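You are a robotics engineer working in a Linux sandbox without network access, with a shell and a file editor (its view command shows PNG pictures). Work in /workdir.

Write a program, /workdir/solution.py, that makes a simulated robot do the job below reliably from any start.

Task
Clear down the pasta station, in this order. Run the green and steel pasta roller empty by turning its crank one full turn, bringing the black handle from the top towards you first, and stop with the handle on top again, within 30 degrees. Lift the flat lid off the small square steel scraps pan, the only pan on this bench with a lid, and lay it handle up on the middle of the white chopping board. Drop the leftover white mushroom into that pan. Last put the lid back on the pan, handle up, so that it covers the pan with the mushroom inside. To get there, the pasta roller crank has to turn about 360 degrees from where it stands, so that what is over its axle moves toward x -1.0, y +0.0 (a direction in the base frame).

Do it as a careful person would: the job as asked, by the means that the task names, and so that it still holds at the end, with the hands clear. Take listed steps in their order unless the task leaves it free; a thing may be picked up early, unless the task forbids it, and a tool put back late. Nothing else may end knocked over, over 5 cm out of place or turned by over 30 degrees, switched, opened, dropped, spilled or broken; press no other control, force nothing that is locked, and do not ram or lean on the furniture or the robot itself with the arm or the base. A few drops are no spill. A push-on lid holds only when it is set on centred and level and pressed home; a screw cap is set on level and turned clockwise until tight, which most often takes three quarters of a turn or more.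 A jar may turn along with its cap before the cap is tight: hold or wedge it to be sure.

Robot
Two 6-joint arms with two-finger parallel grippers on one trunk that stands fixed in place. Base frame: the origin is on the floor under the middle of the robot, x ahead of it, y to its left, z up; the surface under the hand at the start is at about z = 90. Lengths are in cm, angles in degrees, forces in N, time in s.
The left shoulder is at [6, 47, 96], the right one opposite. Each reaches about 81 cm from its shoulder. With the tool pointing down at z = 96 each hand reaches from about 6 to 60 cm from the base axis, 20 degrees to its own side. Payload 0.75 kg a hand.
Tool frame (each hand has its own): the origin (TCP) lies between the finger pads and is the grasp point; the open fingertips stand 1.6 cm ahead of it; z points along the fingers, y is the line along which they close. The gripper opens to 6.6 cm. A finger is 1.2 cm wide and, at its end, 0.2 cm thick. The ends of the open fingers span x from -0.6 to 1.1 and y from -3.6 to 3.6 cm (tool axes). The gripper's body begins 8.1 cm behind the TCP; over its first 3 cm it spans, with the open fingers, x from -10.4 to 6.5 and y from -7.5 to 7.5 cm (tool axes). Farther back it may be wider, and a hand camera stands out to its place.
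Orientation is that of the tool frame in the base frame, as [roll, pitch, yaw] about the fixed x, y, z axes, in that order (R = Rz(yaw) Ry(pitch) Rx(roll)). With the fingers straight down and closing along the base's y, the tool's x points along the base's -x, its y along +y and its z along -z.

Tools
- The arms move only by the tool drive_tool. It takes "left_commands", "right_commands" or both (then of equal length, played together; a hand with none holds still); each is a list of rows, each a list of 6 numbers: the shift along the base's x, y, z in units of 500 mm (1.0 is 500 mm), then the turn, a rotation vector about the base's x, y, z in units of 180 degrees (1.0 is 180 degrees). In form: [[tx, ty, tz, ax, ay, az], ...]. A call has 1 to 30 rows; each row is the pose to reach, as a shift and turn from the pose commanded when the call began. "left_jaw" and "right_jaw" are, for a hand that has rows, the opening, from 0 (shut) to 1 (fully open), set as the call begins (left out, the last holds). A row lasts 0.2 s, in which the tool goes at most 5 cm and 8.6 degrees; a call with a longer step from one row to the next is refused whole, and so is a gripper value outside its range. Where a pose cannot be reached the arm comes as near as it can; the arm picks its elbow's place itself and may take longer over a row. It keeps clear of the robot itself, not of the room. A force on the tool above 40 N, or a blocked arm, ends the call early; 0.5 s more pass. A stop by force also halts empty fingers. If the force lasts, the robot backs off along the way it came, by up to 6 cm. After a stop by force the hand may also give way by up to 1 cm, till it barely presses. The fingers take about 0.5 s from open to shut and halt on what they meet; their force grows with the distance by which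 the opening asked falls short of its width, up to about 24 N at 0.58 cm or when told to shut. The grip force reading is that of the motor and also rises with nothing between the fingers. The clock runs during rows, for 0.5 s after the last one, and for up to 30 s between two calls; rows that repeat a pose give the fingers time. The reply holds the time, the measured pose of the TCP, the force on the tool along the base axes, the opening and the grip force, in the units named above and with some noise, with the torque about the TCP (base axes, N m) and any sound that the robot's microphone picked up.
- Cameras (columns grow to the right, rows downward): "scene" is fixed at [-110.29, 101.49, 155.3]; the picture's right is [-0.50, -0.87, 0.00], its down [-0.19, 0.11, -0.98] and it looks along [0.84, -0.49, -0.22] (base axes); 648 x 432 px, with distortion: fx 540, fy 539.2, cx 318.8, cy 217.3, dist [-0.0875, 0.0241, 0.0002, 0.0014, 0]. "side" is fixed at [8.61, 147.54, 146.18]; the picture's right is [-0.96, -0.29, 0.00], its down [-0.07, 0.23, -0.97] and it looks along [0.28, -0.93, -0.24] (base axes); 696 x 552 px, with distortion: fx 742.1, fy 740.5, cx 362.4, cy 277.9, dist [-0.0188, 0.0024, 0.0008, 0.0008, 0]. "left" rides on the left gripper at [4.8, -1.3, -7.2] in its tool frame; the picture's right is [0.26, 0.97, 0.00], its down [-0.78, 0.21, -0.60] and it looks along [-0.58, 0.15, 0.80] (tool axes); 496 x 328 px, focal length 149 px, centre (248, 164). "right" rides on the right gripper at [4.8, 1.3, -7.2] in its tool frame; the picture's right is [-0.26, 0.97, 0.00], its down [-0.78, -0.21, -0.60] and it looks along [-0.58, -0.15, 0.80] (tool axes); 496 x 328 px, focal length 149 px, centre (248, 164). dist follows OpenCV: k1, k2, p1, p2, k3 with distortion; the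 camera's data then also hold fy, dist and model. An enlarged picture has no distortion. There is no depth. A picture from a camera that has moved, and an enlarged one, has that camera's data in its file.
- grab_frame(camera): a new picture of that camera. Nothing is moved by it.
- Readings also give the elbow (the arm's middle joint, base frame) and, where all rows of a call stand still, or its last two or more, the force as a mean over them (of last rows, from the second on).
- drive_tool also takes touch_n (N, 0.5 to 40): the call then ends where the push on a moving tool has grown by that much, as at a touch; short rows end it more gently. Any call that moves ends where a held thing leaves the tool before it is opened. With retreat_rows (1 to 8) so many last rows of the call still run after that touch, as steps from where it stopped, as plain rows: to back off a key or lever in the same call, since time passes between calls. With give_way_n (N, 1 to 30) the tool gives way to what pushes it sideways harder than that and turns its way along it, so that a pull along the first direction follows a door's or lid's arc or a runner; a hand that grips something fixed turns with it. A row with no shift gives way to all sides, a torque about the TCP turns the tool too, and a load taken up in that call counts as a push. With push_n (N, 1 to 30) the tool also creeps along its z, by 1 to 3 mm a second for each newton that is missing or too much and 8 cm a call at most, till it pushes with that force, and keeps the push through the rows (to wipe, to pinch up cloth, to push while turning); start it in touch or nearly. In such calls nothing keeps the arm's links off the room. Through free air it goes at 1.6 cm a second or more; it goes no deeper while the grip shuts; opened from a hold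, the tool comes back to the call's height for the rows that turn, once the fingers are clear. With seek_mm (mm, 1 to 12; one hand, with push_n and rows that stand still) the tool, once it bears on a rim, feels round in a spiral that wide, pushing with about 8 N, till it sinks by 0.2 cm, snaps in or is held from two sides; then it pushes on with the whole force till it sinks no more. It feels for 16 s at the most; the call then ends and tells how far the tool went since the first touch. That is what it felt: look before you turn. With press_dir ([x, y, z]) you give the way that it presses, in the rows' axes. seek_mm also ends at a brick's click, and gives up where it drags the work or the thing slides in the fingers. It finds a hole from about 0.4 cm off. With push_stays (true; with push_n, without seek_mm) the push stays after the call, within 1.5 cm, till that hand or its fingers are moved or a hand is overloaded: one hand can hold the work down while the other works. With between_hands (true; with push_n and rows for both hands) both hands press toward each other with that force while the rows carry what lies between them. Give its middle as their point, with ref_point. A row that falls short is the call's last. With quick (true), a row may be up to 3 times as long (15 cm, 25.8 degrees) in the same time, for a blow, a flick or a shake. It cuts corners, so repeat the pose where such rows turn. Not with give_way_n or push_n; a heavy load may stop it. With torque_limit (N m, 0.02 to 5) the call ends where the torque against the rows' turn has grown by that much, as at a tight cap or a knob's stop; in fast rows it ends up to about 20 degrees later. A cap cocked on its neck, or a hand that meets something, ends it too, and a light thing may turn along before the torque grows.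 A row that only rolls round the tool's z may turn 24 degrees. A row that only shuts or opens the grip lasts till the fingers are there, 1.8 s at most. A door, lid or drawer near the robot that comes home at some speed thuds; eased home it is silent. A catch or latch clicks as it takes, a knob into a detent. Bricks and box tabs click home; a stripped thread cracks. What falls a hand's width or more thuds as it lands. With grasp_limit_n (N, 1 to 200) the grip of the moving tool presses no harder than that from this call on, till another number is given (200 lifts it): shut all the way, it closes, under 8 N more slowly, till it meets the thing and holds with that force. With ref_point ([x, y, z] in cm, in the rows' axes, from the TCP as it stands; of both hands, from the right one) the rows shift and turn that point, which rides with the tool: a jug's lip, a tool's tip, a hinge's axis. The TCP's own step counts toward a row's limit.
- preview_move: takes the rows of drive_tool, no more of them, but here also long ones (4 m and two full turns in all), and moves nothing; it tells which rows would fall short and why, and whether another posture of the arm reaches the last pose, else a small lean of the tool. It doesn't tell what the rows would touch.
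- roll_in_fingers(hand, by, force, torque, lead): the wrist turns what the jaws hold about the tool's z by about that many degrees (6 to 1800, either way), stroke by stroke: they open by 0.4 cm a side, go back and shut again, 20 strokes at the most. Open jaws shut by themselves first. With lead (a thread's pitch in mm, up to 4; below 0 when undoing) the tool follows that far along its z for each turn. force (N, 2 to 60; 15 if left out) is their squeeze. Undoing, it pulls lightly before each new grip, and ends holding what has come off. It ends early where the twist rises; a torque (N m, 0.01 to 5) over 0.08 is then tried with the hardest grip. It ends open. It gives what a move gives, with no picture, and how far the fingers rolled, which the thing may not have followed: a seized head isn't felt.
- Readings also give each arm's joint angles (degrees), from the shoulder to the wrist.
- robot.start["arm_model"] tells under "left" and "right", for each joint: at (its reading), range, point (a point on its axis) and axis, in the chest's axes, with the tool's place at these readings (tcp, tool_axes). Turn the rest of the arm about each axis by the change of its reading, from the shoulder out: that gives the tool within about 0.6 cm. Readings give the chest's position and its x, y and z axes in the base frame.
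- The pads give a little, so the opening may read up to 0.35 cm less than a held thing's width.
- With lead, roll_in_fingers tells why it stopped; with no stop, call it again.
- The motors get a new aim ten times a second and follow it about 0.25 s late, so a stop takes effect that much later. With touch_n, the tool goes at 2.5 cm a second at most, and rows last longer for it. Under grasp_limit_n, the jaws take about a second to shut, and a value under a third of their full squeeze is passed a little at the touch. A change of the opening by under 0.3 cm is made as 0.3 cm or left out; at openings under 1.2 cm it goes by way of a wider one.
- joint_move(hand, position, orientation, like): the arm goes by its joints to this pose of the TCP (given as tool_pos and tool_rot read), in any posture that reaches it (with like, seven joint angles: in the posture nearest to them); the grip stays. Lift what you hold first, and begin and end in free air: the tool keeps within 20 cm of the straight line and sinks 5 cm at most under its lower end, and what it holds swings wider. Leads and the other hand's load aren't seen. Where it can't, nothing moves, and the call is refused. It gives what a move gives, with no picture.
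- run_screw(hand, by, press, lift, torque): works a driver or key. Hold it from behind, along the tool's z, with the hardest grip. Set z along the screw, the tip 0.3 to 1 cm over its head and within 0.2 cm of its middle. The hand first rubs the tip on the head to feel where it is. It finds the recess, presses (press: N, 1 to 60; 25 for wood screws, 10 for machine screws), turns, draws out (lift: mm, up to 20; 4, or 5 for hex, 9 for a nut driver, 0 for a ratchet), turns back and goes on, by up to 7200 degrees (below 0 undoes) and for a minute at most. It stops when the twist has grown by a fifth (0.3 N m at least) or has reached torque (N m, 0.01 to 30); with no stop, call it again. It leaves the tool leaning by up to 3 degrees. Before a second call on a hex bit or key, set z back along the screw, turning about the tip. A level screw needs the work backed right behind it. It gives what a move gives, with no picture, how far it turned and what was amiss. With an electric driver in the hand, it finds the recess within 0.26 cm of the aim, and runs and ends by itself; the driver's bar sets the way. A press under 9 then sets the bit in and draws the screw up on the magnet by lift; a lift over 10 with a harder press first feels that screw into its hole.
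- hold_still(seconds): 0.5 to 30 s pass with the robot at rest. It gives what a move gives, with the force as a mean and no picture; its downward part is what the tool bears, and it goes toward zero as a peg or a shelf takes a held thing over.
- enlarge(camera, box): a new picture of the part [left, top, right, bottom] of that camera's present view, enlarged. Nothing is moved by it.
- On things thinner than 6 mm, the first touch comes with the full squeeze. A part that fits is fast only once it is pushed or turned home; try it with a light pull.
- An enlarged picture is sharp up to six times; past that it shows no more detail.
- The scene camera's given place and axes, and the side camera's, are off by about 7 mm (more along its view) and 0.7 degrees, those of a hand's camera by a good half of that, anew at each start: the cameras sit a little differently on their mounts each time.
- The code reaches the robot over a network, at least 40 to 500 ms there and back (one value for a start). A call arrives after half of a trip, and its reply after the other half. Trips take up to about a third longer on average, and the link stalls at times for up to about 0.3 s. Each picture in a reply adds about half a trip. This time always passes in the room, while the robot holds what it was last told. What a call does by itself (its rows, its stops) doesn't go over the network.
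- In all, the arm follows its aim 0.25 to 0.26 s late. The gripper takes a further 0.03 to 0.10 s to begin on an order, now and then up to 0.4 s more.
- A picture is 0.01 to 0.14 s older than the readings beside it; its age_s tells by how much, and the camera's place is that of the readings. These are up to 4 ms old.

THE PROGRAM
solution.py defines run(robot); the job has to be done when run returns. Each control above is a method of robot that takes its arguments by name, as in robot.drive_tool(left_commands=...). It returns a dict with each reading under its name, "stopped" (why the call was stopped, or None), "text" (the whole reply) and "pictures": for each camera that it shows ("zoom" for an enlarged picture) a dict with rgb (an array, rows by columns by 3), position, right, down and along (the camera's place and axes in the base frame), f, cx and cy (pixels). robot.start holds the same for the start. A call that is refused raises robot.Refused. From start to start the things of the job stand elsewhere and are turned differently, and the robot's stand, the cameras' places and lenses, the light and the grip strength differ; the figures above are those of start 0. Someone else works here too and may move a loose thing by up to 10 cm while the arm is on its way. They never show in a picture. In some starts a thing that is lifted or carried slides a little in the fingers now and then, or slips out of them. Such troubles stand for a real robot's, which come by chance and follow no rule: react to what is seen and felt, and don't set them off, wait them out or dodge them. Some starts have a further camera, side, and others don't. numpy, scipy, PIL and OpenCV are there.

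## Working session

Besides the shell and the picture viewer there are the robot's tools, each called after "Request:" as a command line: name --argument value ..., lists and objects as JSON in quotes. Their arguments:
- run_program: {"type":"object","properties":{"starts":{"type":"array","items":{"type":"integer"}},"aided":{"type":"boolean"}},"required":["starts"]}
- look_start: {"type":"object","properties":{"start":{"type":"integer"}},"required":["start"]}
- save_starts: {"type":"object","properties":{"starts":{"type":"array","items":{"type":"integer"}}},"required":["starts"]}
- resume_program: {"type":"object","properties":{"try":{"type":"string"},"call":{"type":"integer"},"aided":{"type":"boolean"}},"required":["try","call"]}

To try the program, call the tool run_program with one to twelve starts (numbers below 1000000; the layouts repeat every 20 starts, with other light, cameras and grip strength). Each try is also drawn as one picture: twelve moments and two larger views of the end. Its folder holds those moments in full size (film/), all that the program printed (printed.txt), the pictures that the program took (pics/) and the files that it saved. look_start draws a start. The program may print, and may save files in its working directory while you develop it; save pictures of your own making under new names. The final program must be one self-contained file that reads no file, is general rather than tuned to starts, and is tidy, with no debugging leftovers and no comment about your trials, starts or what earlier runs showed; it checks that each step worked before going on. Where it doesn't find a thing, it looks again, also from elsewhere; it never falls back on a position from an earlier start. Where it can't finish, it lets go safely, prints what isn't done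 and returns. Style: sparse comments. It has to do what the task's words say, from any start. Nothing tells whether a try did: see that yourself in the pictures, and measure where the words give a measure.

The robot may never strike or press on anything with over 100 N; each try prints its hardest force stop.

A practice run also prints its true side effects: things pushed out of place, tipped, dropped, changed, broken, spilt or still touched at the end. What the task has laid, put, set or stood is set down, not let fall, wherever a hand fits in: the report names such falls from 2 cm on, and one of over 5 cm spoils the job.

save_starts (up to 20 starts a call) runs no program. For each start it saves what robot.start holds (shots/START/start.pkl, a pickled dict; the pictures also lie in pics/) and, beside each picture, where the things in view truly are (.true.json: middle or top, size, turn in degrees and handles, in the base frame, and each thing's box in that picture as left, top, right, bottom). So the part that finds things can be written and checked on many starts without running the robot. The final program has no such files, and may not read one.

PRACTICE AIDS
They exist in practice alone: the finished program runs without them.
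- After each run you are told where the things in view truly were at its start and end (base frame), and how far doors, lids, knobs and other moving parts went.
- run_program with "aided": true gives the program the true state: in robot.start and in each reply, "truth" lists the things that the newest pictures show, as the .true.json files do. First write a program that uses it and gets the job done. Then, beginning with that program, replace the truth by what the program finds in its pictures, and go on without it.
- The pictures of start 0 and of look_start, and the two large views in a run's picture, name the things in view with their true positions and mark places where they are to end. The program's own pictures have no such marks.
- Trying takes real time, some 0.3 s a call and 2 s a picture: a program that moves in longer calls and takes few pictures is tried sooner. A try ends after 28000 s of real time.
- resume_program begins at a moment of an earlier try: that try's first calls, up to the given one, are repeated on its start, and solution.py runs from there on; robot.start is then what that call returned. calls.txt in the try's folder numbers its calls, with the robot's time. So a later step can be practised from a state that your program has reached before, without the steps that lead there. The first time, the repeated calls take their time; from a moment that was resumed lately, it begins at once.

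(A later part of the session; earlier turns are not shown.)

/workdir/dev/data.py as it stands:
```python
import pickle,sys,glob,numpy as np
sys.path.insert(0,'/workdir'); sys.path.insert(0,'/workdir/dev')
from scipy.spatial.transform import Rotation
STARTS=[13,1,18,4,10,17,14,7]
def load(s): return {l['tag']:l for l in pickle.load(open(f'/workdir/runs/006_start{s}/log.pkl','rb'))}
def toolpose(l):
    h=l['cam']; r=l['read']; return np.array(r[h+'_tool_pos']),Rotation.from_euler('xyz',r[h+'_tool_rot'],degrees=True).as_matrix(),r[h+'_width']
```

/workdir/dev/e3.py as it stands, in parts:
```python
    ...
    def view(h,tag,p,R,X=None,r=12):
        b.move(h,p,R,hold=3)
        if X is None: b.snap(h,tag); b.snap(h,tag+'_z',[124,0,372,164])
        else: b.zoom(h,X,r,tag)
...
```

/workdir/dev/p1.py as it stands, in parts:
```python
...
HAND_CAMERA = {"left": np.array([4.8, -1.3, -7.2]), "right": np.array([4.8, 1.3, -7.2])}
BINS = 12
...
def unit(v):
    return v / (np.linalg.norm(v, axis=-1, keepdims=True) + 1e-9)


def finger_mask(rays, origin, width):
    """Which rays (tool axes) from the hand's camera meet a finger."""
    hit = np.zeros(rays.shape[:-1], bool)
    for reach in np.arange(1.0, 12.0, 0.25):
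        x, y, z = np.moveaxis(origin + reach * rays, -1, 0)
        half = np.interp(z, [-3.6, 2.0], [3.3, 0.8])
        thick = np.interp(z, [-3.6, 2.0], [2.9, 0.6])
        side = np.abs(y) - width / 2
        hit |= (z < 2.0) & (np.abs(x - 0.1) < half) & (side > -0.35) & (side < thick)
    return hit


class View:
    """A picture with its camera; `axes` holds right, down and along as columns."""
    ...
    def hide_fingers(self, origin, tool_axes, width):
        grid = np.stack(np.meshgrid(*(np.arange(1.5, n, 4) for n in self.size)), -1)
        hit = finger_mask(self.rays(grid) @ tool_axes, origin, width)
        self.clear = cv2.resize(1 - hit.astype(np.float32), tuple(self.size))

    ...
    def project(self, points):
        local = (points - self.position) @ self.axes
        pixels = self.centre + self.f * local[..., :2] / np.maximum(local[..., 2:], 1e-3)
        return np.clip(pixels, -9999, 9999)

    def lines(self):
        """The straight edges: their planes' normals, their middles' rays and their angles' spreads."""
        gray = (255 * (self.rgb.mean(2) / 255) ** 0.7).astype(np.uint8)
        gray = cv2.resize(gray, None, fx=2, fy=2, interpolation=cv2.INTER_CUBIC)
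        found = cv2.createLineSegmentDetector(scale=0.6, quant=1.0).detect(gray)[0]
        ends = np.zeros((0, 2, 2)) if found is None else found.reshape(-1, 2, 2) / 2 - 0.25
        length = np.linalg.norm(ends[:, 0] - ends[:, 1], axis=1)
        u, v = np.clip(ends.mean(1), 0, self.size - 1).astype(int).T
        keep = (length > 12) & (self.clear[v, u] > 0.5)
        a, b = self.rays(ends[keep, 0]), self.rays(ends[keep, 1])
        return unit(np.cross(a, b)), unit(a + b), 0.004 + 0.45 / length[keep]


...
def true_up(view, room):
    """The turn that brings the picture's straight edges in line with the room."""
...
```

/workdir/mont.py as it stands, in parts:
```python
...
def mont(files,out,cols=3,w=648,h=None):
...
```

View /workdir/my/a.png

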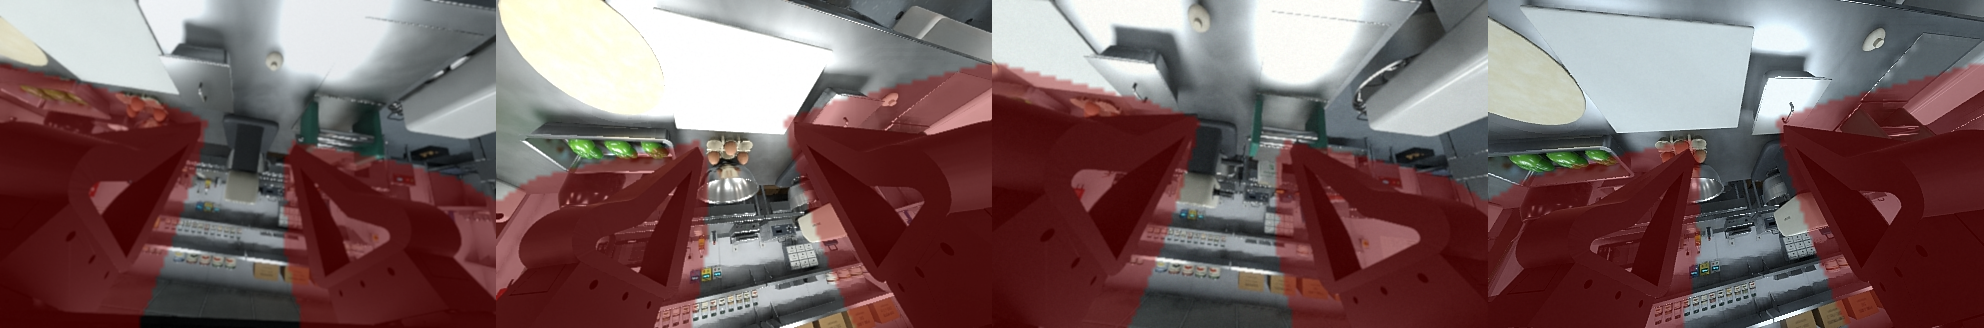

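```bash
cd /workdir; python3 - <<'E'
s=open('dev/p1.py').read()
a=s.index('        half = np.interp(z'); b=s.index('    return hit')
s=s[:a]+'''        half = np.interp(z, [-4.7, 1.9], [2.8, 0.75])
        inner, outer = np.interp(z, [-4.7, 1.9], [0.3, -0.25]), np.interp(z, [-4.7, 1.9], [2.7, 0.45])
        side = np.abs(y) - width / 2
        hit |= (z < 1.9) & (np.abs(x) < half) & (side > inner) & (side < outer)
'''+s[b:]
s=s.replace('''    def lines(self):''','''    def edges(self, channel, slack):
        """How much each pixel looks like an edge in each direction, to within `slack` pixels."""
        if (channel, slack) not in self.cache:
            if slack:
                disc = cv2.getStructuringElement(cv2.MORPH_ELLIPSE, (2 * slack + 1,) * 2)
                maps = [cv2.GaussianBlur(cv2.dilate(m, disc), (0, 0), 0.5 + slack / 2)
                        for m in np.split(self.edges(channel, 0), BINS)]
                maps = [m * self.clear + 0.3 * (1 - self.clear) for m in maps]
            else:
                maps = edge_maps(channel(self.rgb.astype(np.float32)))
                maps = [m * self.clear + 0.15 * (1 - self.clear) for m in maps]
            self.cache[channel, slack] = np.vstack(maps)
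        return self.cache[channel, slack]

    def sees(self, pixels):
        u, v = np.moveaxis(np.clip(pixels, 0, self.size - 1).astype(int), -1, 0)
        return ((pixels > 2) & (pixels < self.size - 3)).all(-1) & (self.clear[v, u] > 0.5)

    def lines(self):''')
s+='''

def brightness(rgb):
    return 16 * np.sqrt(rgb.mean(2) + 10)


def greenness(rgb):
    red, green, blue = np.moveaxis(cv2.GaussianBlur(rgb, (0, 0), 0.8), -1, 0)
    return 100 * np.clip(((green + blue) / 2 - red) / (green + 20), 0.12, 0.35) * (green > 0.9 * blue)


def edge_maps(image):
    x, y = np.meshgrid(np.arange(-9, 10), np.arange(-9, 10))
    steps = []
    for angle in np.arange(BINS) * np.pi / BINS:
        along, across = x * np.cos(angle) + y * np.sin(angle), y * np.cos(angle) - x * np.sin(angle)
        kernel = across * np.exp(-0.5 * (along / 3.5) ** 2 - 0.5 * (across / 1.1) ** 2)
        steps.append(np.abs(cv2.filter2D(image, -1, kernel / np.abs(kernel).sum(), borderType=cv2.BORDER_REPLICATE)))
    strongest = np.max(steps, 0)
    usual = cv2.GaussianBlur(strongest, (0, 0), 5) + 0.5 * np.percentile(strongest, 30) + 0.05
    return [np.tanh(np.maximum(step / usual - 0.6, 0)) for step in steps]


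class Shape:
    """Edges (ends, radius, channel, weight) and the solid blocks (low and high corners) that hide them."""

    def __init__(self, edges, blocks=()):
        self.edges, self.blocks = edges, blocks

    def outline(self, spacing, eye=None):
        """Points, tangents, channels and weights of the edges; with an eye, only those that show from it."""
        parts = []
        for a, b, radius, channel, weight in self.edges:
            a, b = np.array(a, float), np.array(b, float)
            length = np.linalg.norm(b - a)
            count = max(1, round(length * weight / spacing))
            points = a + (b - a) * (np.arange(count)[:, None] + 0.5) / count
            tangent = np.tile((b - a) / length, (count, 1))
            sides = [0]
            if radius and eye is not None:
                sides = [s * radius * unit(np.cross(tangent, points - eye)) for s in (1, -1)]
            parts += [(points + side, tangent, np.full(count, channel)) for side in sides]
        points, tangents, channels = (np.concatenate(column) for column in zip(*parts))
        keep = np.ones(len(points), bool)
        for low, high in self.blocks if eye is not None else ():
            crossing = (np.array([low, high])[:, None] - points) / (eye - points + 1e-9)
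            keep &= np.maximum(crossing.min(0).max(1), 0) > crossing.max(0).min(1)
        return points[keep], tangents[keep], channels[keep]


def attitude(poses):
    return Rotation.from_euler("zxy", np.asarray(poses)[..., 3:], degrees=True).as_matrix()


def evidence(view, outline, poses, slack):
    """The edge strength at each outline point for each pose [x, y, z, yaw, roll, pitch]."""
    points, tangents, channels = outline
    axes = (view.axes.T @ attitude(poses)).astype(np.float32)
    shift = ((poses[:, :3] - view.position) @ view.axes).astype(np.float32)
    x, y, z = (axes @ points.T.astype(np.float32) + shift[:, :, None]).transpose(1, 0, 2)
    dx, dy, dz = (axes @ tangents.T.astype(np.float32)).transpose(1, 0, 2)
    z = np.maximum(z, 0.1)
    u, v = x / z * view.f + view.centre[0], y / z * view.f + view.centre[1]
    layer = np.rint(np.arctan2(dy * z - y * dz, dx * z - x * dz) * (BINS / np.pi)) % BINS
    inside = (u > 1) & (u < view.size[0] - 2) & (v > 1) & (v < view.size[1] - 2)
    u, v = u.astype(np.float32), (v + layer * view.size[1]).astype(np.float32)
    strength = np.zeros(u.shape, np.float32)
    for channel in set(channels):
        part = channels == channel
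        strength[:, part] = cv2.remap(view.edges(channel, slack), u[:, part].copy(), v[:, part].copy(),
                                      cv2.INTER_LINEAR)
    return np.where(inside, strength, 0.3 if slack else 0.15)


def refine(view, shape, pose, spread, anchor, stiffness, slacks=(5, 2, 0), tries=300):
    """Climbs to the best fit near `pose`; `stiffness` says how far each part may stray from `anchor`."""
    dice = np.random.default_rng(0)
    pose, cover = np.array(pose, float), np.diag(np.square(spread))
    for slack in slacks:
        eye = attitude(pose).T @ (view.position - pose[:3])
        outline = shape.outline(0.9 if slack else 0.45, eye)
        for _ in range(4 if slack else 9):
            poses = dice.multivariate_normal(pose, cover, tries)
            merit = evidence(view, outline, poses, slack).mean(1)
            merit -= 0.01 * np.square((poses - anchor) / stiffness).sum(1)
            best = poses[np.argsort(merit)[-tries // 8:]]
            cover = 0.3 * cover + 0.7 * (best - pose).T @ (best - pose) / len(best)
            pose = best.mean(0)
    seen = view.sees(view.project(outline[0] @ attitude(pose).T + pose[:3]))
    strength = evidence(view, outline, pose[None], 0)[0]
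    return pose, strength[seen].sum() / max(seen.sum(), 1), seen.mean()
'''
open('dev/p1.py','w').write(s)
E
cat > dev/models.py <<'E'
from p1 import *
def loop(corners, radius=0.0, channel=brightness, weight=1):
    return [(a, b, radius, channel, weight) for a, b in zip(corners, corners[1:] + corners[:1])]
def rectangle(hx, hy, z, x=0.0, y=0.0):
    return [(x + hx, y + hy, z), (x - hx, y + hy, z), (x - hx, y - hy, z), (x + hx, y - hy, z)]
def block(hx, hy, low, high, x=0.0, y=0.0):
    return (x - hx, y - hy, low), (x + hx, y + hy, high)
def lid(d):
    hx,hy,leg,top,r=d
    bow = [(-leg, 0, 0), (-leg, 0, top-.7), (.7-leg, 0, top), (leg-.7, 0, top), (leg, 0, top-.7), (leg, 0, 0)]
    return Shape(loop(rectangle(hx,hy,0)) + [(a, b, r, brightness, 1.5) for a, b in zip(bow, bow[1:])])
def roller(d):
    cx,hx,y0,y1,hy,top,r,h0,h1,hr=d
    edges,blocks=[],[]
    for y in (y0,y1):
        up,down=rectangle(hx-r,hy-r,top-r,cx,y),rectangle(hx-r,hy-r,-10.3+r,cx,y)
        edges+=loop(up,r,greenness)+[(a,b,r,greenness,1) for a,b in zip(up,down)]
        blocks.append(block(hx-.4*r,hy-.4*r,-10.3,top-.4*r,cx,y))
    edges+=[((0,h0,9.4),(0,h1,9.4),hr,brightness,3)]
    return Shape(edges,blocks)
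def draw(view,shape,pose,s=1,im=None,col=(0,0,255)):
    if im is None: im=cv2.resize(view.rgb[:,:,::-1].copy(),None,fx=s,fy=s,interpolation=cv2.INTER_CUBIC)
    pose=np.array(pose,float); A=attitude(pose)
    P=shape.outline(.6,A.T@(view.position-pose[:3]))[0]
    for u,v in (view.project(P@A.T+pose[:3])+.5)*s-.5: cv2.circle(im,(int(u*16),int(v*16)),14,col,-1,cv2.LINE_AA,4)
    return im
E
cat > dev/t2.py <<'E'
from data import *; from models import *; from mont import mont
import time
ims=[]
LID=lid([8.7,8,2.4,2.45,.35]); ROL=roller([-2.1,5.3,1,21,1.3,5.5,.6,-1.5,-9.5,1.0])
for s in (13,18,17,7):
    D=load(s)
    for c in('scene','side'):
      for tag,sh,key in (('_pan',LID,'sixth-size lid'),('_roller',ROL,'pasta roller crank')):
        if (s in(13,17))!=(c=='scene') and tag=='_pan': continue
        l=D[c+tag]; v=View(l['pic']); T=l['truth'][key]
        p0=np.r_[T['centre'][:2],96.8,0,0,0] if tag=='_pan' else np.r_[T['pivot'],0,0,0]
        t=time.time(); p,q,seen=refine(v,sh,p0,[1.5,1.5,1.5,1,.5,.5],p0,[3,3,3,1,1,1],slacks=(24,10,4,2,0))
        print(s,c,tag,np.round(p-p0,1),round(q,2),round(seen,2),round(time.time()-t,1))
        ims.append(draw(v,sh,p))
mont(ims,'my/a.png',4,490,380)
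E
python3 dev/t2.py
```

```text
13 scene _pan [ 0.9  0.2 -1.3 -0.2  0.7 -0.3] 0.72 1.0 0.9
13 scene _roller [ 4.5 -1.8 -2.3 -0.7  0.6 -0.4] 0.48 0.86 1.7
13 side _roller [-0.6 -0.2 -0.   0.1  0.2  0.6] 0.55 0.5 2.1
18 scene _roller [ 1.6  1.2 -1.6 -0.8 -0.4 -1. ] 0.47 1.0 1.5
18 side _pan [-1.4  0.5  0.1 -0.1 -0.1 -0.1] 0.55 1.0 1.1
18 side _roller [ 3.2 -0.5 -0.9 -0.7 -0.4  0.1] 0.64 1.0 2.0
17 scene _pan [-0.7 -0.9 -1.5 -0.3 -0.   0.1] 0.56 1.0 0.7
17 scene _roller [ 0.7  2.8 -3.9 -1.4 -0.8 -0.3] 0.52 1.0 1.5
17 side _roller [ 1.  -0.6 -1.9 -0.4  0.2 -1.1] 0.4 0.68 2.1
7 scene _roller [ 5.6 -5.4 -2.  -1.  -0.4 -0.2] 0.5 1.0 1.4
7 side _pan [ 1.1  1.9  0.3 -0.  -0.1 -0.1] 0.66 1.0 1.0
7 side _roller [-0.4 -0.7 -0.8 -0.1 -0.8 -0.4] 0.39 0.73 2.0
```

View /workdir/my/a.png

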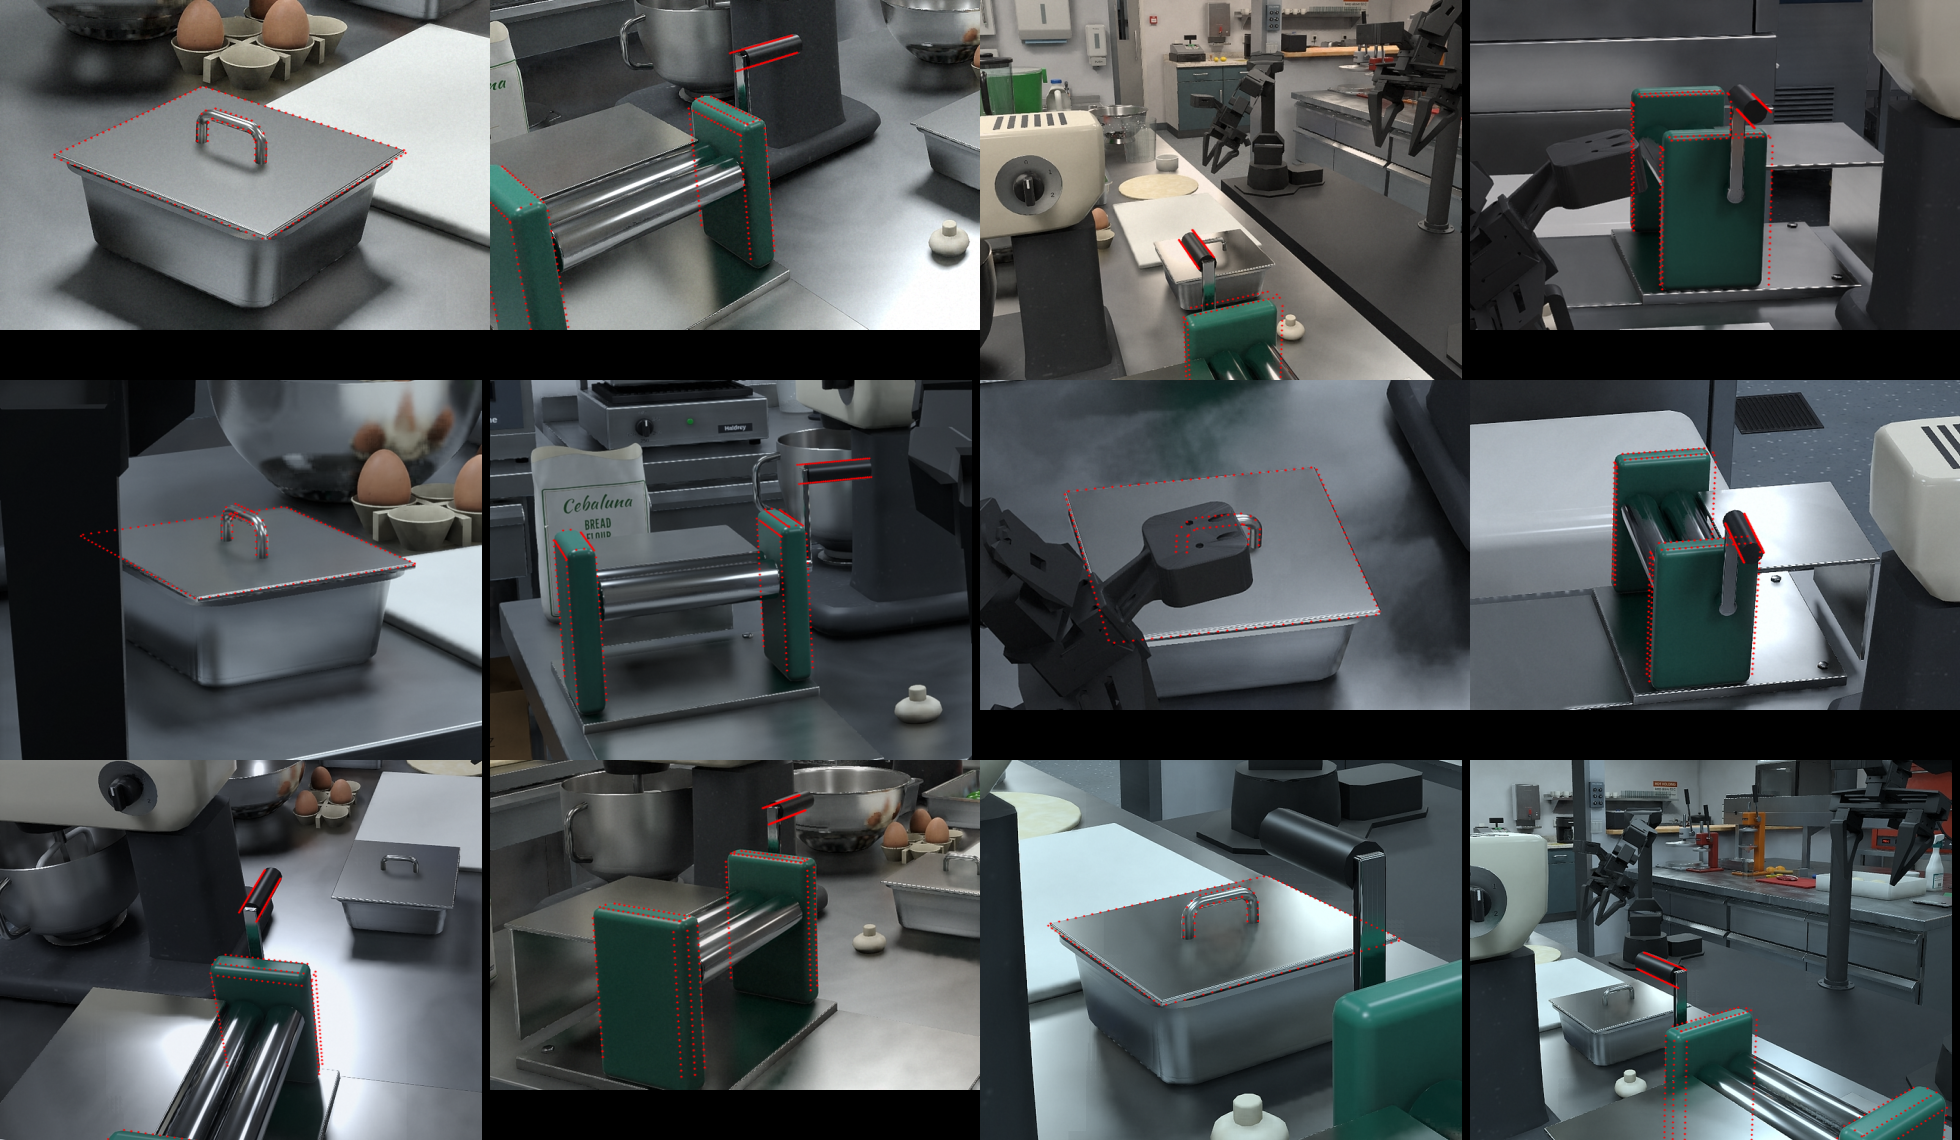

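```bash
cd /workdir; python3 - <<'E'
s=open('dev/p1.py').read()
s=s.replace('''        for low, high in self.blocks if eye is not None else ():
            crossing = (np.array([low, high])[:, None] - points) / (eye - points + 1e-9)
            keep &= np.maximum(crossing.min(0).max(1), 0) > crossing.max(0).min(1)
''','''        start = np.where(channels == greenness, -np.inf, 0)  # green shows no edge in front of green
        for low, high in self.blocks if eye is not None else ():
            crossing = (np.array([low, high])[:, None] - points) / (eye - points + 1e-9)
            keep &= np.maximum(crossing.min(0).max(1), start) > crossing.max(0).min(1)
''')
open('dev/p1.py','w').write(s)
E
cat > dev/calib.py <<'E'
from data import *; from models import *; from mont import mont
from scipy.optimize import least_squares
def pts(shape,eye,counts=None):
    out=[];cs=[]
    for i,(a,b,r,ch,w) in enumerate(shape.edges):
        a,b=np.array(a,float),np.array(b,float); L=np.linalg.norm(b-a)
        n=counts[i] if counts else max(1,round(L*w/.8)); cs.append(n)
        P=a+(b-a)*(np.arange(n)[:,None]+.5)/n; T=np.tile((b-a)/L,(n,1))
        for s in ((1,-1) if r else (0,)): out.append((P+s*r*unit(np.cross(T,P-eye)),T,np.full(n,ch)))
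    return [np.concatenate(c) for c in zip(*out)]+[cs]
def calibrate(make,d0,dsd,items,radii=(10,6,4,3,3,2)):
    d=np.array(d0,float); poses=[np.array(it[1],float) for it in items]
    for rad in radii:
        sh=make(d); obs=[]
        for (v,_,anchor,sd),p in zip(items,poses):
            A=attitude(p); eye=A.T@(v.position-p[:3]); P,T,C,cs=pts(sh,eye)
            keep=np.ones(len(P),bool); st=np.where(C==greenness,-np.inf,0)
            for lo,hi in sh.blocks:
                cr=(np.array([lo,hi])[:,None]-P)/(eye-P+1e-9); keep&=np.maximum(cr.min(0).max(1),st)>cr.max(0).min(1)
            uv=v.project(P@A.T+p[:3]); t=unit(v.project((P+.01*T)@A.T+p[:3])-uv); n=np.c_[-t[:,1],t[:,0]]
            keep&=v.sees(uv); k=np.rint(np.arctan2(t[:,1],t[:,0])*BINS/np.pi)%BINS
            o=np.arange(-rad,rad+.1,.25); S=np.zeros((len(P),len(o)),np.float32)
            q=uv[:,None]+n[:,None]*o[:,None]
            for ch in set(C): m=C==ch; S[m]=cv2.remap(v.edges(ch,0),q[m,:,0].astype(np.float32),(q[m,:,1]+k[m,None]*v.size[1]).astype(np.float32),1)
            S*=1-.3*(o/rad)**2; j=S.argmax(1); keep&=S.max(1)>.4
            obs.append((eye,cs,keep,n,q[np.arange(len(P)),j]))
        def res_view(sh,i,p):
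            v,_,anchor,sd=items[i]; eye,cs,keep,n,tg=obs[i]; P=pts(sh,eye,cs)[0]
            return ((v.project(P@attitude(p).T+p[:3])-tg)*n).sum(1)[keep]
        for _ in range(3):
            nd=len(d); N=nd+6*len(items); H=np.zeros((N,N)); g=np.zeros(N); sh=make(d); shs=[make(d+1e-3*e) for e in np.eye(nd)]; allr=[]
            for i,p in enumerate(poses):
                r=res_view(sh,i,p); allr.append(r)
                J=np.array([(res_view(s,i,p)-r)/1e-3 for s in shs]+[(res_view(sh,i,p+1e-3*e)-r)/1e-3 for e in np.eye(6)]).T
                w=.2/(1+(r/(rad/3))**2)**2; idx=np.r_[:nd,nd+6*i:nd+6*i+6]
                H[np.ix_(idx,idx)]+=J.T@(w[:,None]*J); g[idx]+=J.T@(w*r)
                sd=np.array(items[i][3],float); k=idx[nd:]; H[k,k]+=1/sd**2; g[k]+=(p-items[i][2])/sd**2
            k=np.arange(nd); H[k,k]+=1/np.array(dsd)**2; g[k]+=(d-d0)/np.array(dsd)**2
            st=-np.linalg.solve(H,g); d+=st[:nd]
            for i in range(len(poses)): poses[i]=poses[i]+st[nd+6*i:nd+6*i+6]
        print(rad,np.round(d,2),'rms',round(float(np.median(np.abs(np.concatenate(allr)))),2))
    return d,poses
def handview(D,tag):
    l=D[tag]; full=D[tag+'_full'] if tag+'_full' in D else D[tag.replace('_z','')]
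    p,R,w=toolpose(l); f=View(full['pic']); f.hide_fingers(HAND_CAMERA[l['cam']],R,w); Q,sd=true_up(f,np.eye(3))
    v=View(l['pic']); v.hide_fingers(HAND_CAMERA[l['cam']],R,w)
    v.axes=Q@v.axes; v.position=p+Q@(v.position-p); v.Q=Q; v.tcp=p; v.R=R
    return v
E
cat > dev/t3.py <<'E'
from calib import *
def roller(d):
    cx,hx,y0,y1,hy,top,r,h0,h1,hr,ax,ay0,ay1,atop=d
    edges,blocks=[],[]
    for y in (y0,y1):
        up,down=rectangle(hx-r,hy-r,top-r,cx,y),rectangle(hx-r,hy-r,-10.3+r,cx,y)
        edges+=loop(up,r,greenness)+[(a,b,r,greenness,1) for a,b in zip(up,down)]
        blocks.append(block(hx-.32*r,hy-.32*r,-10.3,top-.32*r,cx,y))
    edges+=[((0,h0,9.4),(0,h1,9.4),hr,brightness,3)]
    c=[(hr*np.sin(a),h1,9.4+hr*np.cos(a)) for a in np.arange(8)*np.pi/4]
    edges+=[((x,y,1),(x,y,8.3),0,brightness,1) for x in (-ax,ax) for y in (ay0,ay1)]
    blocks.append(((-ax+.03,ay0+.03,0),(ax-.03,ay1-.03,atop)))
    edges+=loop(c,0,brightness,3); blocks.append(((-.68*hr,h1+.05,9.4-.68*hr),(.68*hr,h0,9.4+.68*hr)))
    return Shape(edges,blocks)
d0=np.array([-2.1,5.0,1.5,20.5,1.5,5.3,.6,-1.8,-9.3,1.0,.7,-1.8,-1.2,10])
items=[];names=[]
for s in STARTS:
    D=load(s)
    for tag in('scene_roller','side_roller','c16','c6','v3_z','v1_z'):
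        l=D[tag]; fixed=tag[0]=='s'; v=View(l['pic']) if fixed else handview(D,tag)
        p0=np.r_[l['truth']['pasta roller crank']['pivot'],0,0,0]
        sd=[1.5,1.5,1.5,.7,.7,.7] if fixed else [.7,.7,.7,.5,.5,.5]
        p,q,seen=refine(v,roller(d0),p0,sd,p0,np.array(sd),slacks=(16,8,4,2,0) if fixed else (8,4,2,0))
        if q>.4 and seen>.15: items.append((v,p,p0,sd)); names.append((s,tag))
print(len(items))
d,poses=calibrate(roller,d0,[.5,.5,.5,.5,.5,.5,.1,.5,.5,.2,.2,.4,.4,.01],items)
for n,p,it in zip(names,poses,items):
    if n[1][0]!='s': print(n,np.round(p-it[2],1))
sel=[i for i,n in enumerate(names) if n[0] in(13,18)][:12]
mont([draw(items[i][0],roller(d),poses[i]) for i in sel],'my/a.png',4,490,330)
E
time python3 dev/t3.py
```

```text
bash:  1698 Killed                     python3 dev/t3.py

real	5m12.621s
user	0m34.447s
sys	2m14.536s
```

View /workdir/my/a.png

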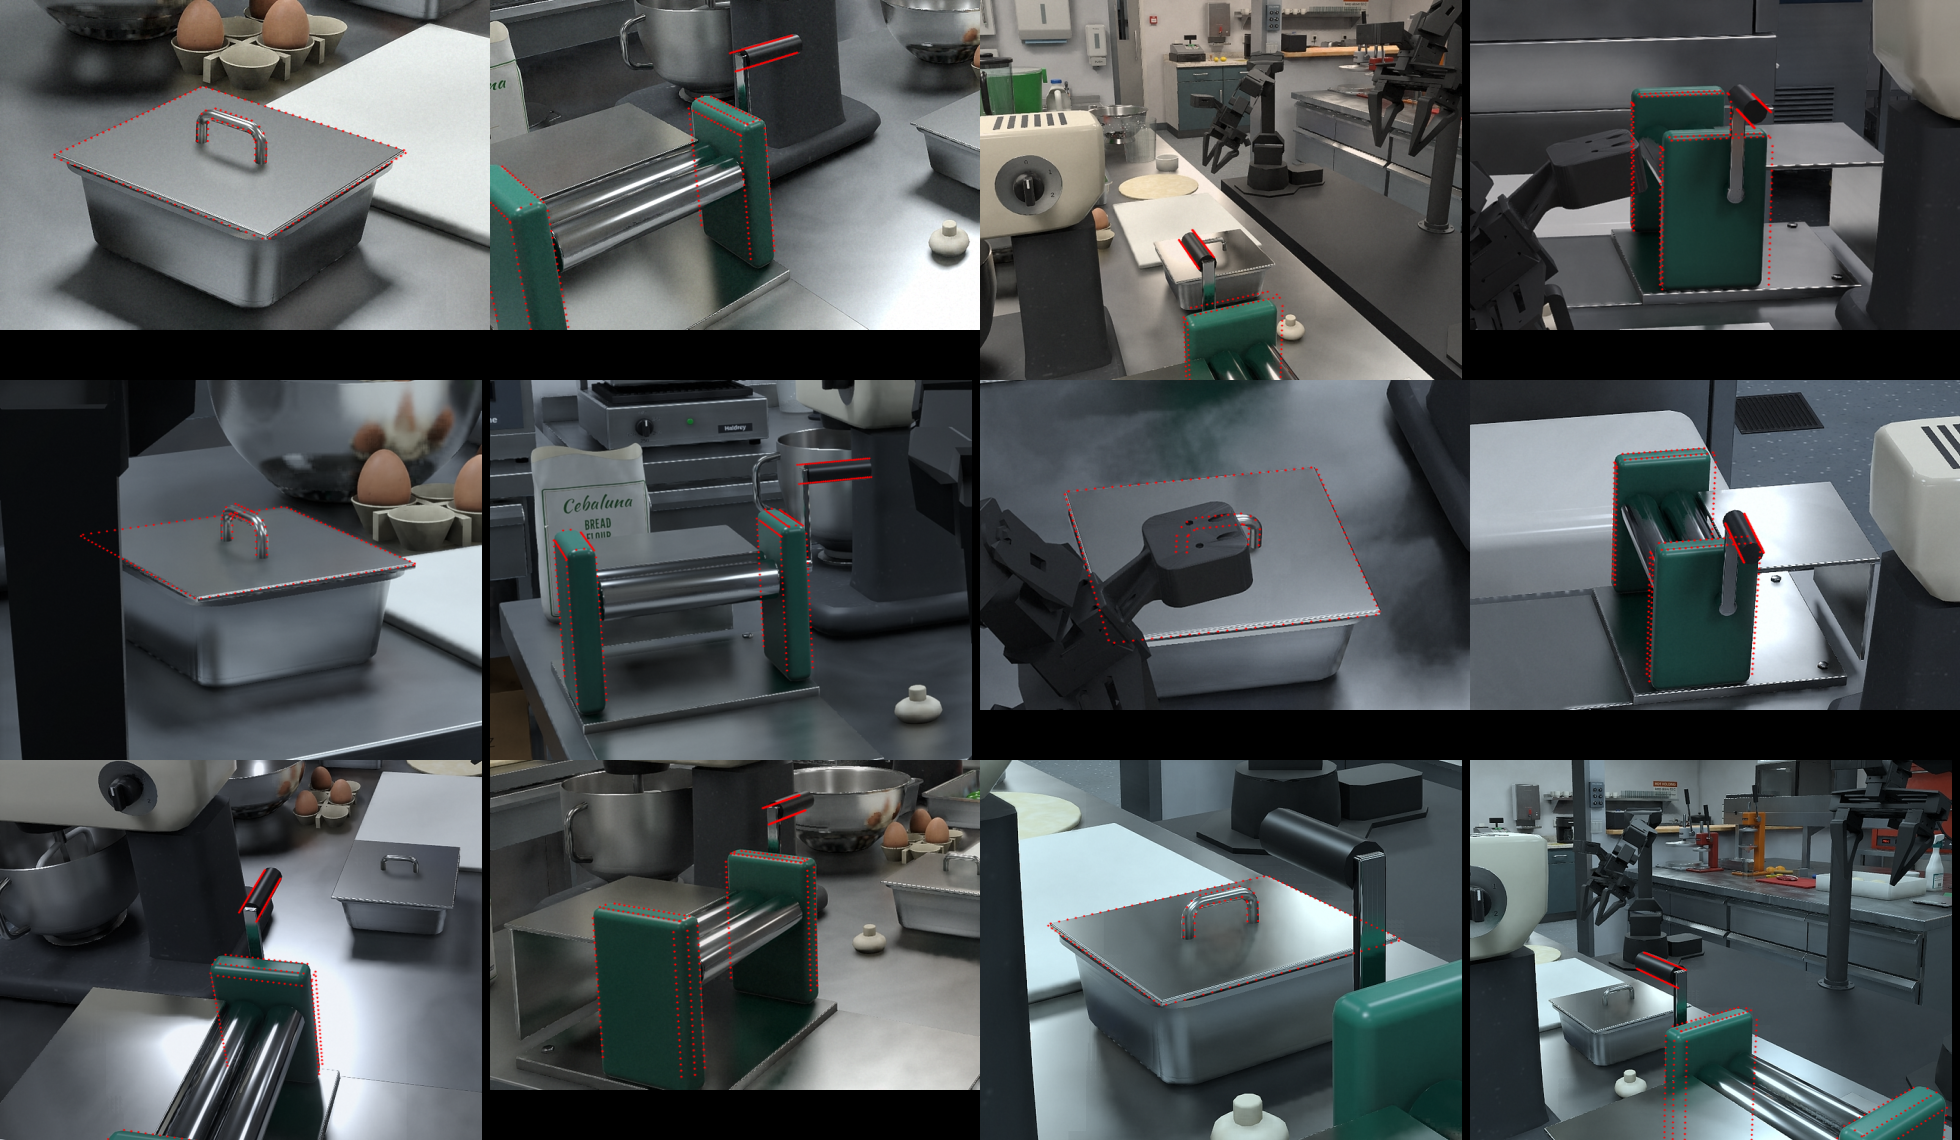

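```bash
cd /workdir; sed -i 's/        if q>.4 and seen>.15: items/        v.cache={k:m for k,m in v.cache.items() if k[1]==0}\n        if q>.4 and seen>.15: items/' dev/t3.py; rm my/a.png; time python3 dev/t3.py
```

```text
43
10 [-1.58  4.85  1.25 20.63  1.13  5.55  0.49 -1.78 -9.1   1.    0.61 -1.84
 -1.35 10.  ] rms 0.68
6 [-1.52  4.86  1.24 20.68  1.1   5.55  0.54 -1.81 -9.03  1.01  0.62 -1.84
 -1.37 10.  ] rms 0.53
4 [-1.49  4.86  1.28 20.69  1.11  5.54  0.57 -1.81 -9.03  1.02  0.62 -1.83
 -1.37 10.  ] rms 0.41
3 [-1.48  4.86  1.29 20.69  1.12  5.53  0.58 -1.81 -8.97  1.02  0.62 -1.84
 -1.37 10.  ] rms 0.3
3 [-1.47  4.86  1.3  20.7   1.12  5.53  0.58 -1.8  -8.92  1.02  0.62 -1.84
 -1.38 10.  ] rms 0.28
2 [-1.47  4.86  1.29 20.7   1.12  5.52  0.59 -1.8  -8.91  1.02  0.62 -1.85
 -1.39 10.  ] rms 0.25
(13, 'c16') [ 0.  -0.3 -0.4 -0.  -0.  -0. ]
(13, 'c6') [-0.1  0.1 -0.5  0.1  0.1  0.1]
(13, 'v3_z') [ 0.7 -0.4  0.   0.1 -0.1 -0. ]
(1, 'c16') [ 0.8  0.1 -0.1  0.2  0.1  0.1]
(1, 'c6') [-0.1 -0.1  0.6  0.   0.1  0. ]
(1, 'v3_z') [-0.1  0.3  0.2  0.  -0.  -0. ]
(1, 'v1_z') [-0.2  0.3 -0.1  0.1  0.   0. ]
(18, 'c16') [ 0.3 -0.2 -0.  -0.1 -0.   0. ]
(18, 'c6') [ 0.6 -0.1 -0.4  0.   0.2  0.1]
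(18, 'v3_z') [ 0.4  0.1 -0.5 -0.1 -0.  -0.1]
(18, 'v1_z') [ 0.5  0.3 -0.  -0.1 -0.  -0. ]
(4, 'c16') [-0.3 -0.  -0.4 -0.1 -0.1 -0.1]
(4, 'c6') [-0.2  0.2 -0.6  0.1  0.   0. ]
(4, 'v3_z') [ 0.2 -0.6 -0.1 -0.  -0.1 -0. ]
(4, 'v1_z') [-0.2  0.6 -0.1  0.   0.   0. ]
(10, 'c16') [-0.  -0.6  0.   0.  -0.  -0. ]
(10, 'c6') [ 0.1 -0.5 -0.  -0.1 -0.1 -0. ]
(10, 'v3_z') [ 0.5 -0.3  0.1 -0.1  0.  -0. ]
(17, 'c16') [ 0.3  0.1 -0.1  0.  -0.2  0. ]
(17, 'c6') [ 0.1 -0.2  0.   0.1 -0.2  0. ]
(17, 'v3_z') [ 0.2 -0.1  0.5 -0.  -0.   0. ]
(14, 'c16') [-0.4 -0.6 -0.  -0.1  0.1 -0.1]
(14, 'c6') [-0.1 -0.2 -0.3 -0.1 -0.1 -0.1]
(14, 'v3_z') [ 0.4 -0.1  0.5 -0.   0.  -0. ]
(14, 'v1_z') [-0.8 -0.  -0.3  0.2  0.1  0. ]
(7, 'c16') [0.8 0.3 0.2 0.2 0.1 0.1]
(7, 'c6') [-0.2 -0.1  1.   0.1  0.   0. ]
(7, 'v3_z') [-0.6  0.7  0.1  0.1  0.1  0. ]
(7, 'v1_z') [ 0.1  0.8  0.3  0.1 -0.   0. ]
real	1m11.799s
user	1m9.300s
sys	0m2.399s
```

View /workdir/my/a.png

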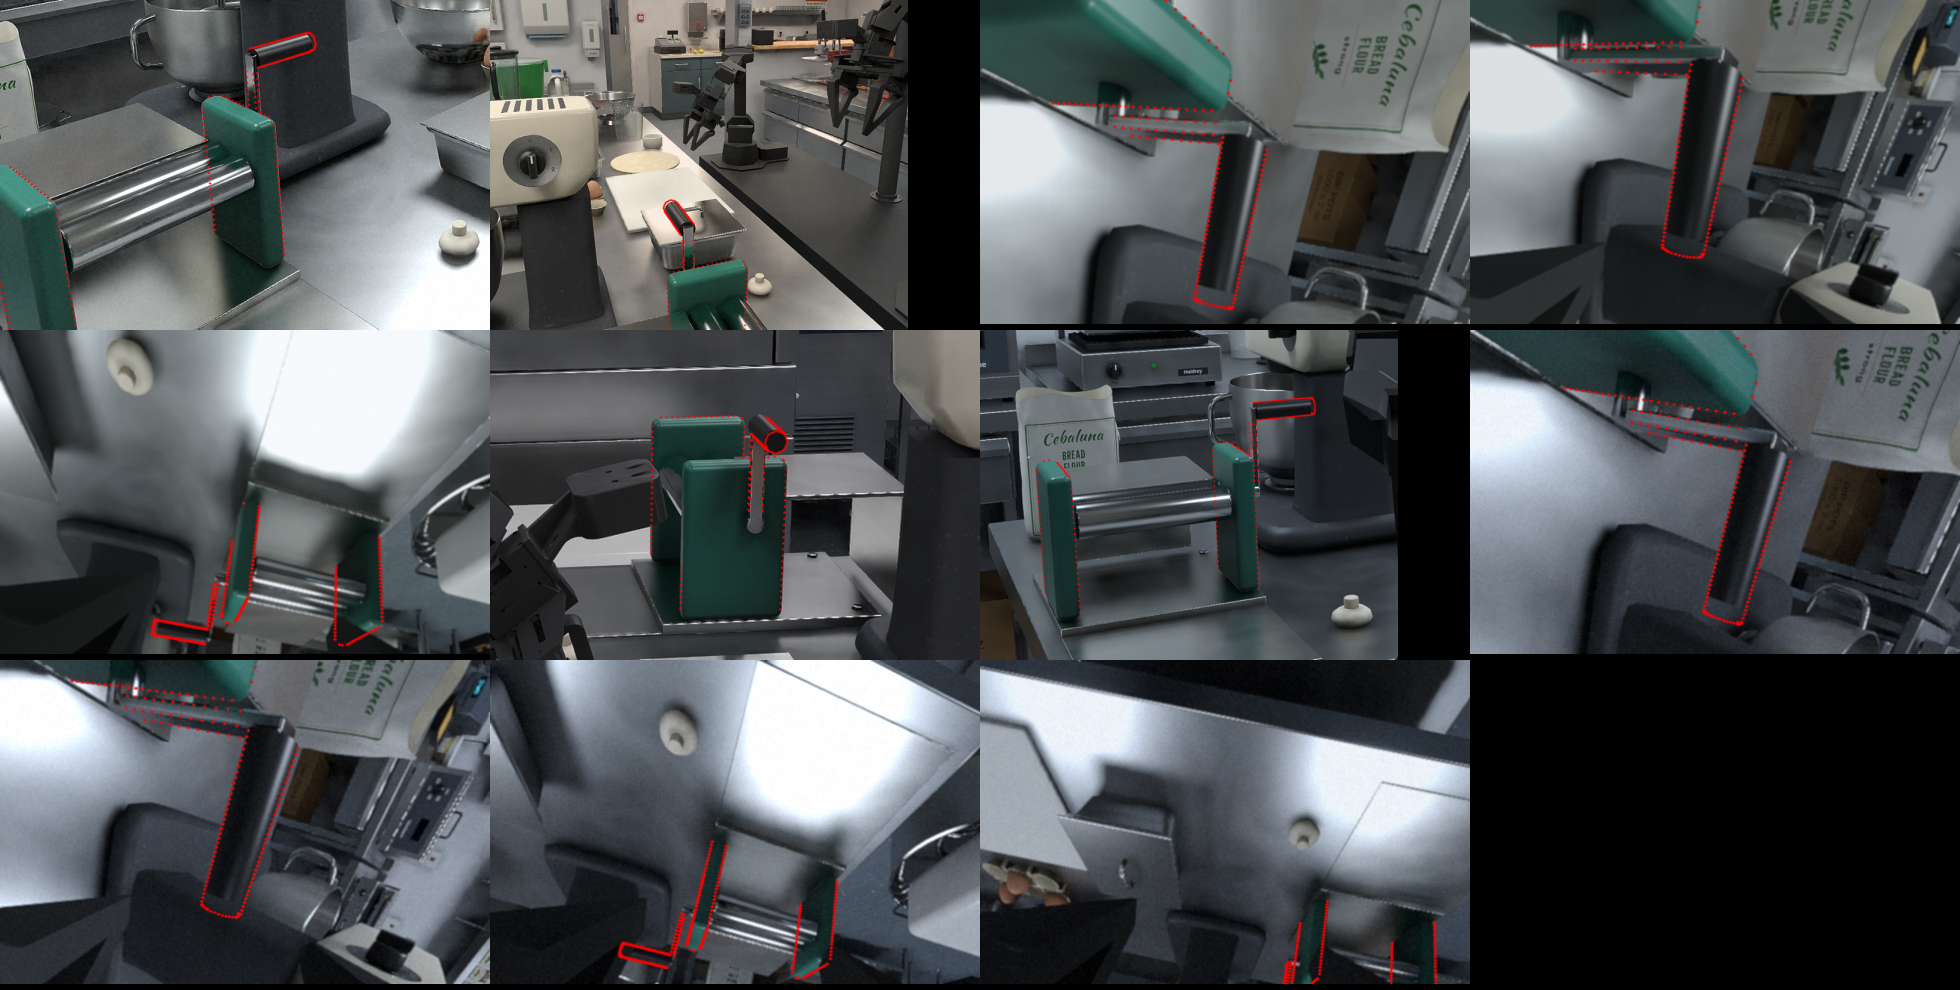

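```bash
cd /workdir; cat > dev/t4.py <<'E'
exec(open('dev/t3.py').read().split('d0=')[0])
ims=[]
d=np.array([-1.47,4.86,1.3,20.7,1.12,5.52,.59,-1.8,-8.9,1.02,.62,-1.85,-1.39,10.])
for s,tag in((18,'side_roller'),(13,'scene_roller'),(1,'c16'),(10,'c16'),(17,'c16'),(14,'scene_roller')):
    D=load(s); l=D[tag]; fixed=tag[0]=='s'; v=View(l['pic']) if fixed else handview(D,tag)
    p0=np.r_[l['truth']['pasta roller crank']['pivot'],0,0,0]; sd=[1.5,1.5,1.5,.7,.7,.7] if fixed else [.7,.7,.7,.5,.5,.5]
    p,q,seen=refine(v,roller(d),p0,sd,p0,np.array(sd),slacks=(16,8,4,2,0) if fixed else (8,4,2,0))
    v.rgb=(255*(v.rgb/255)**.55).astype(np.uint8)
    c=v.project(p[:3]+[0,-5,9.4]); r=6*v.f/np.linalg.norm(p[:3]+[0,-5,9.4]-v.position); S=160/r
    im=draw(v,roller(d),p,S); ims.append(cv2.getRectSubPix(im,(320,320),tuple((c*S).tolist())))
mont(ims,'my/a.png',6,320)
E
python3 dev/t4.py
```

```text
(no output)
```

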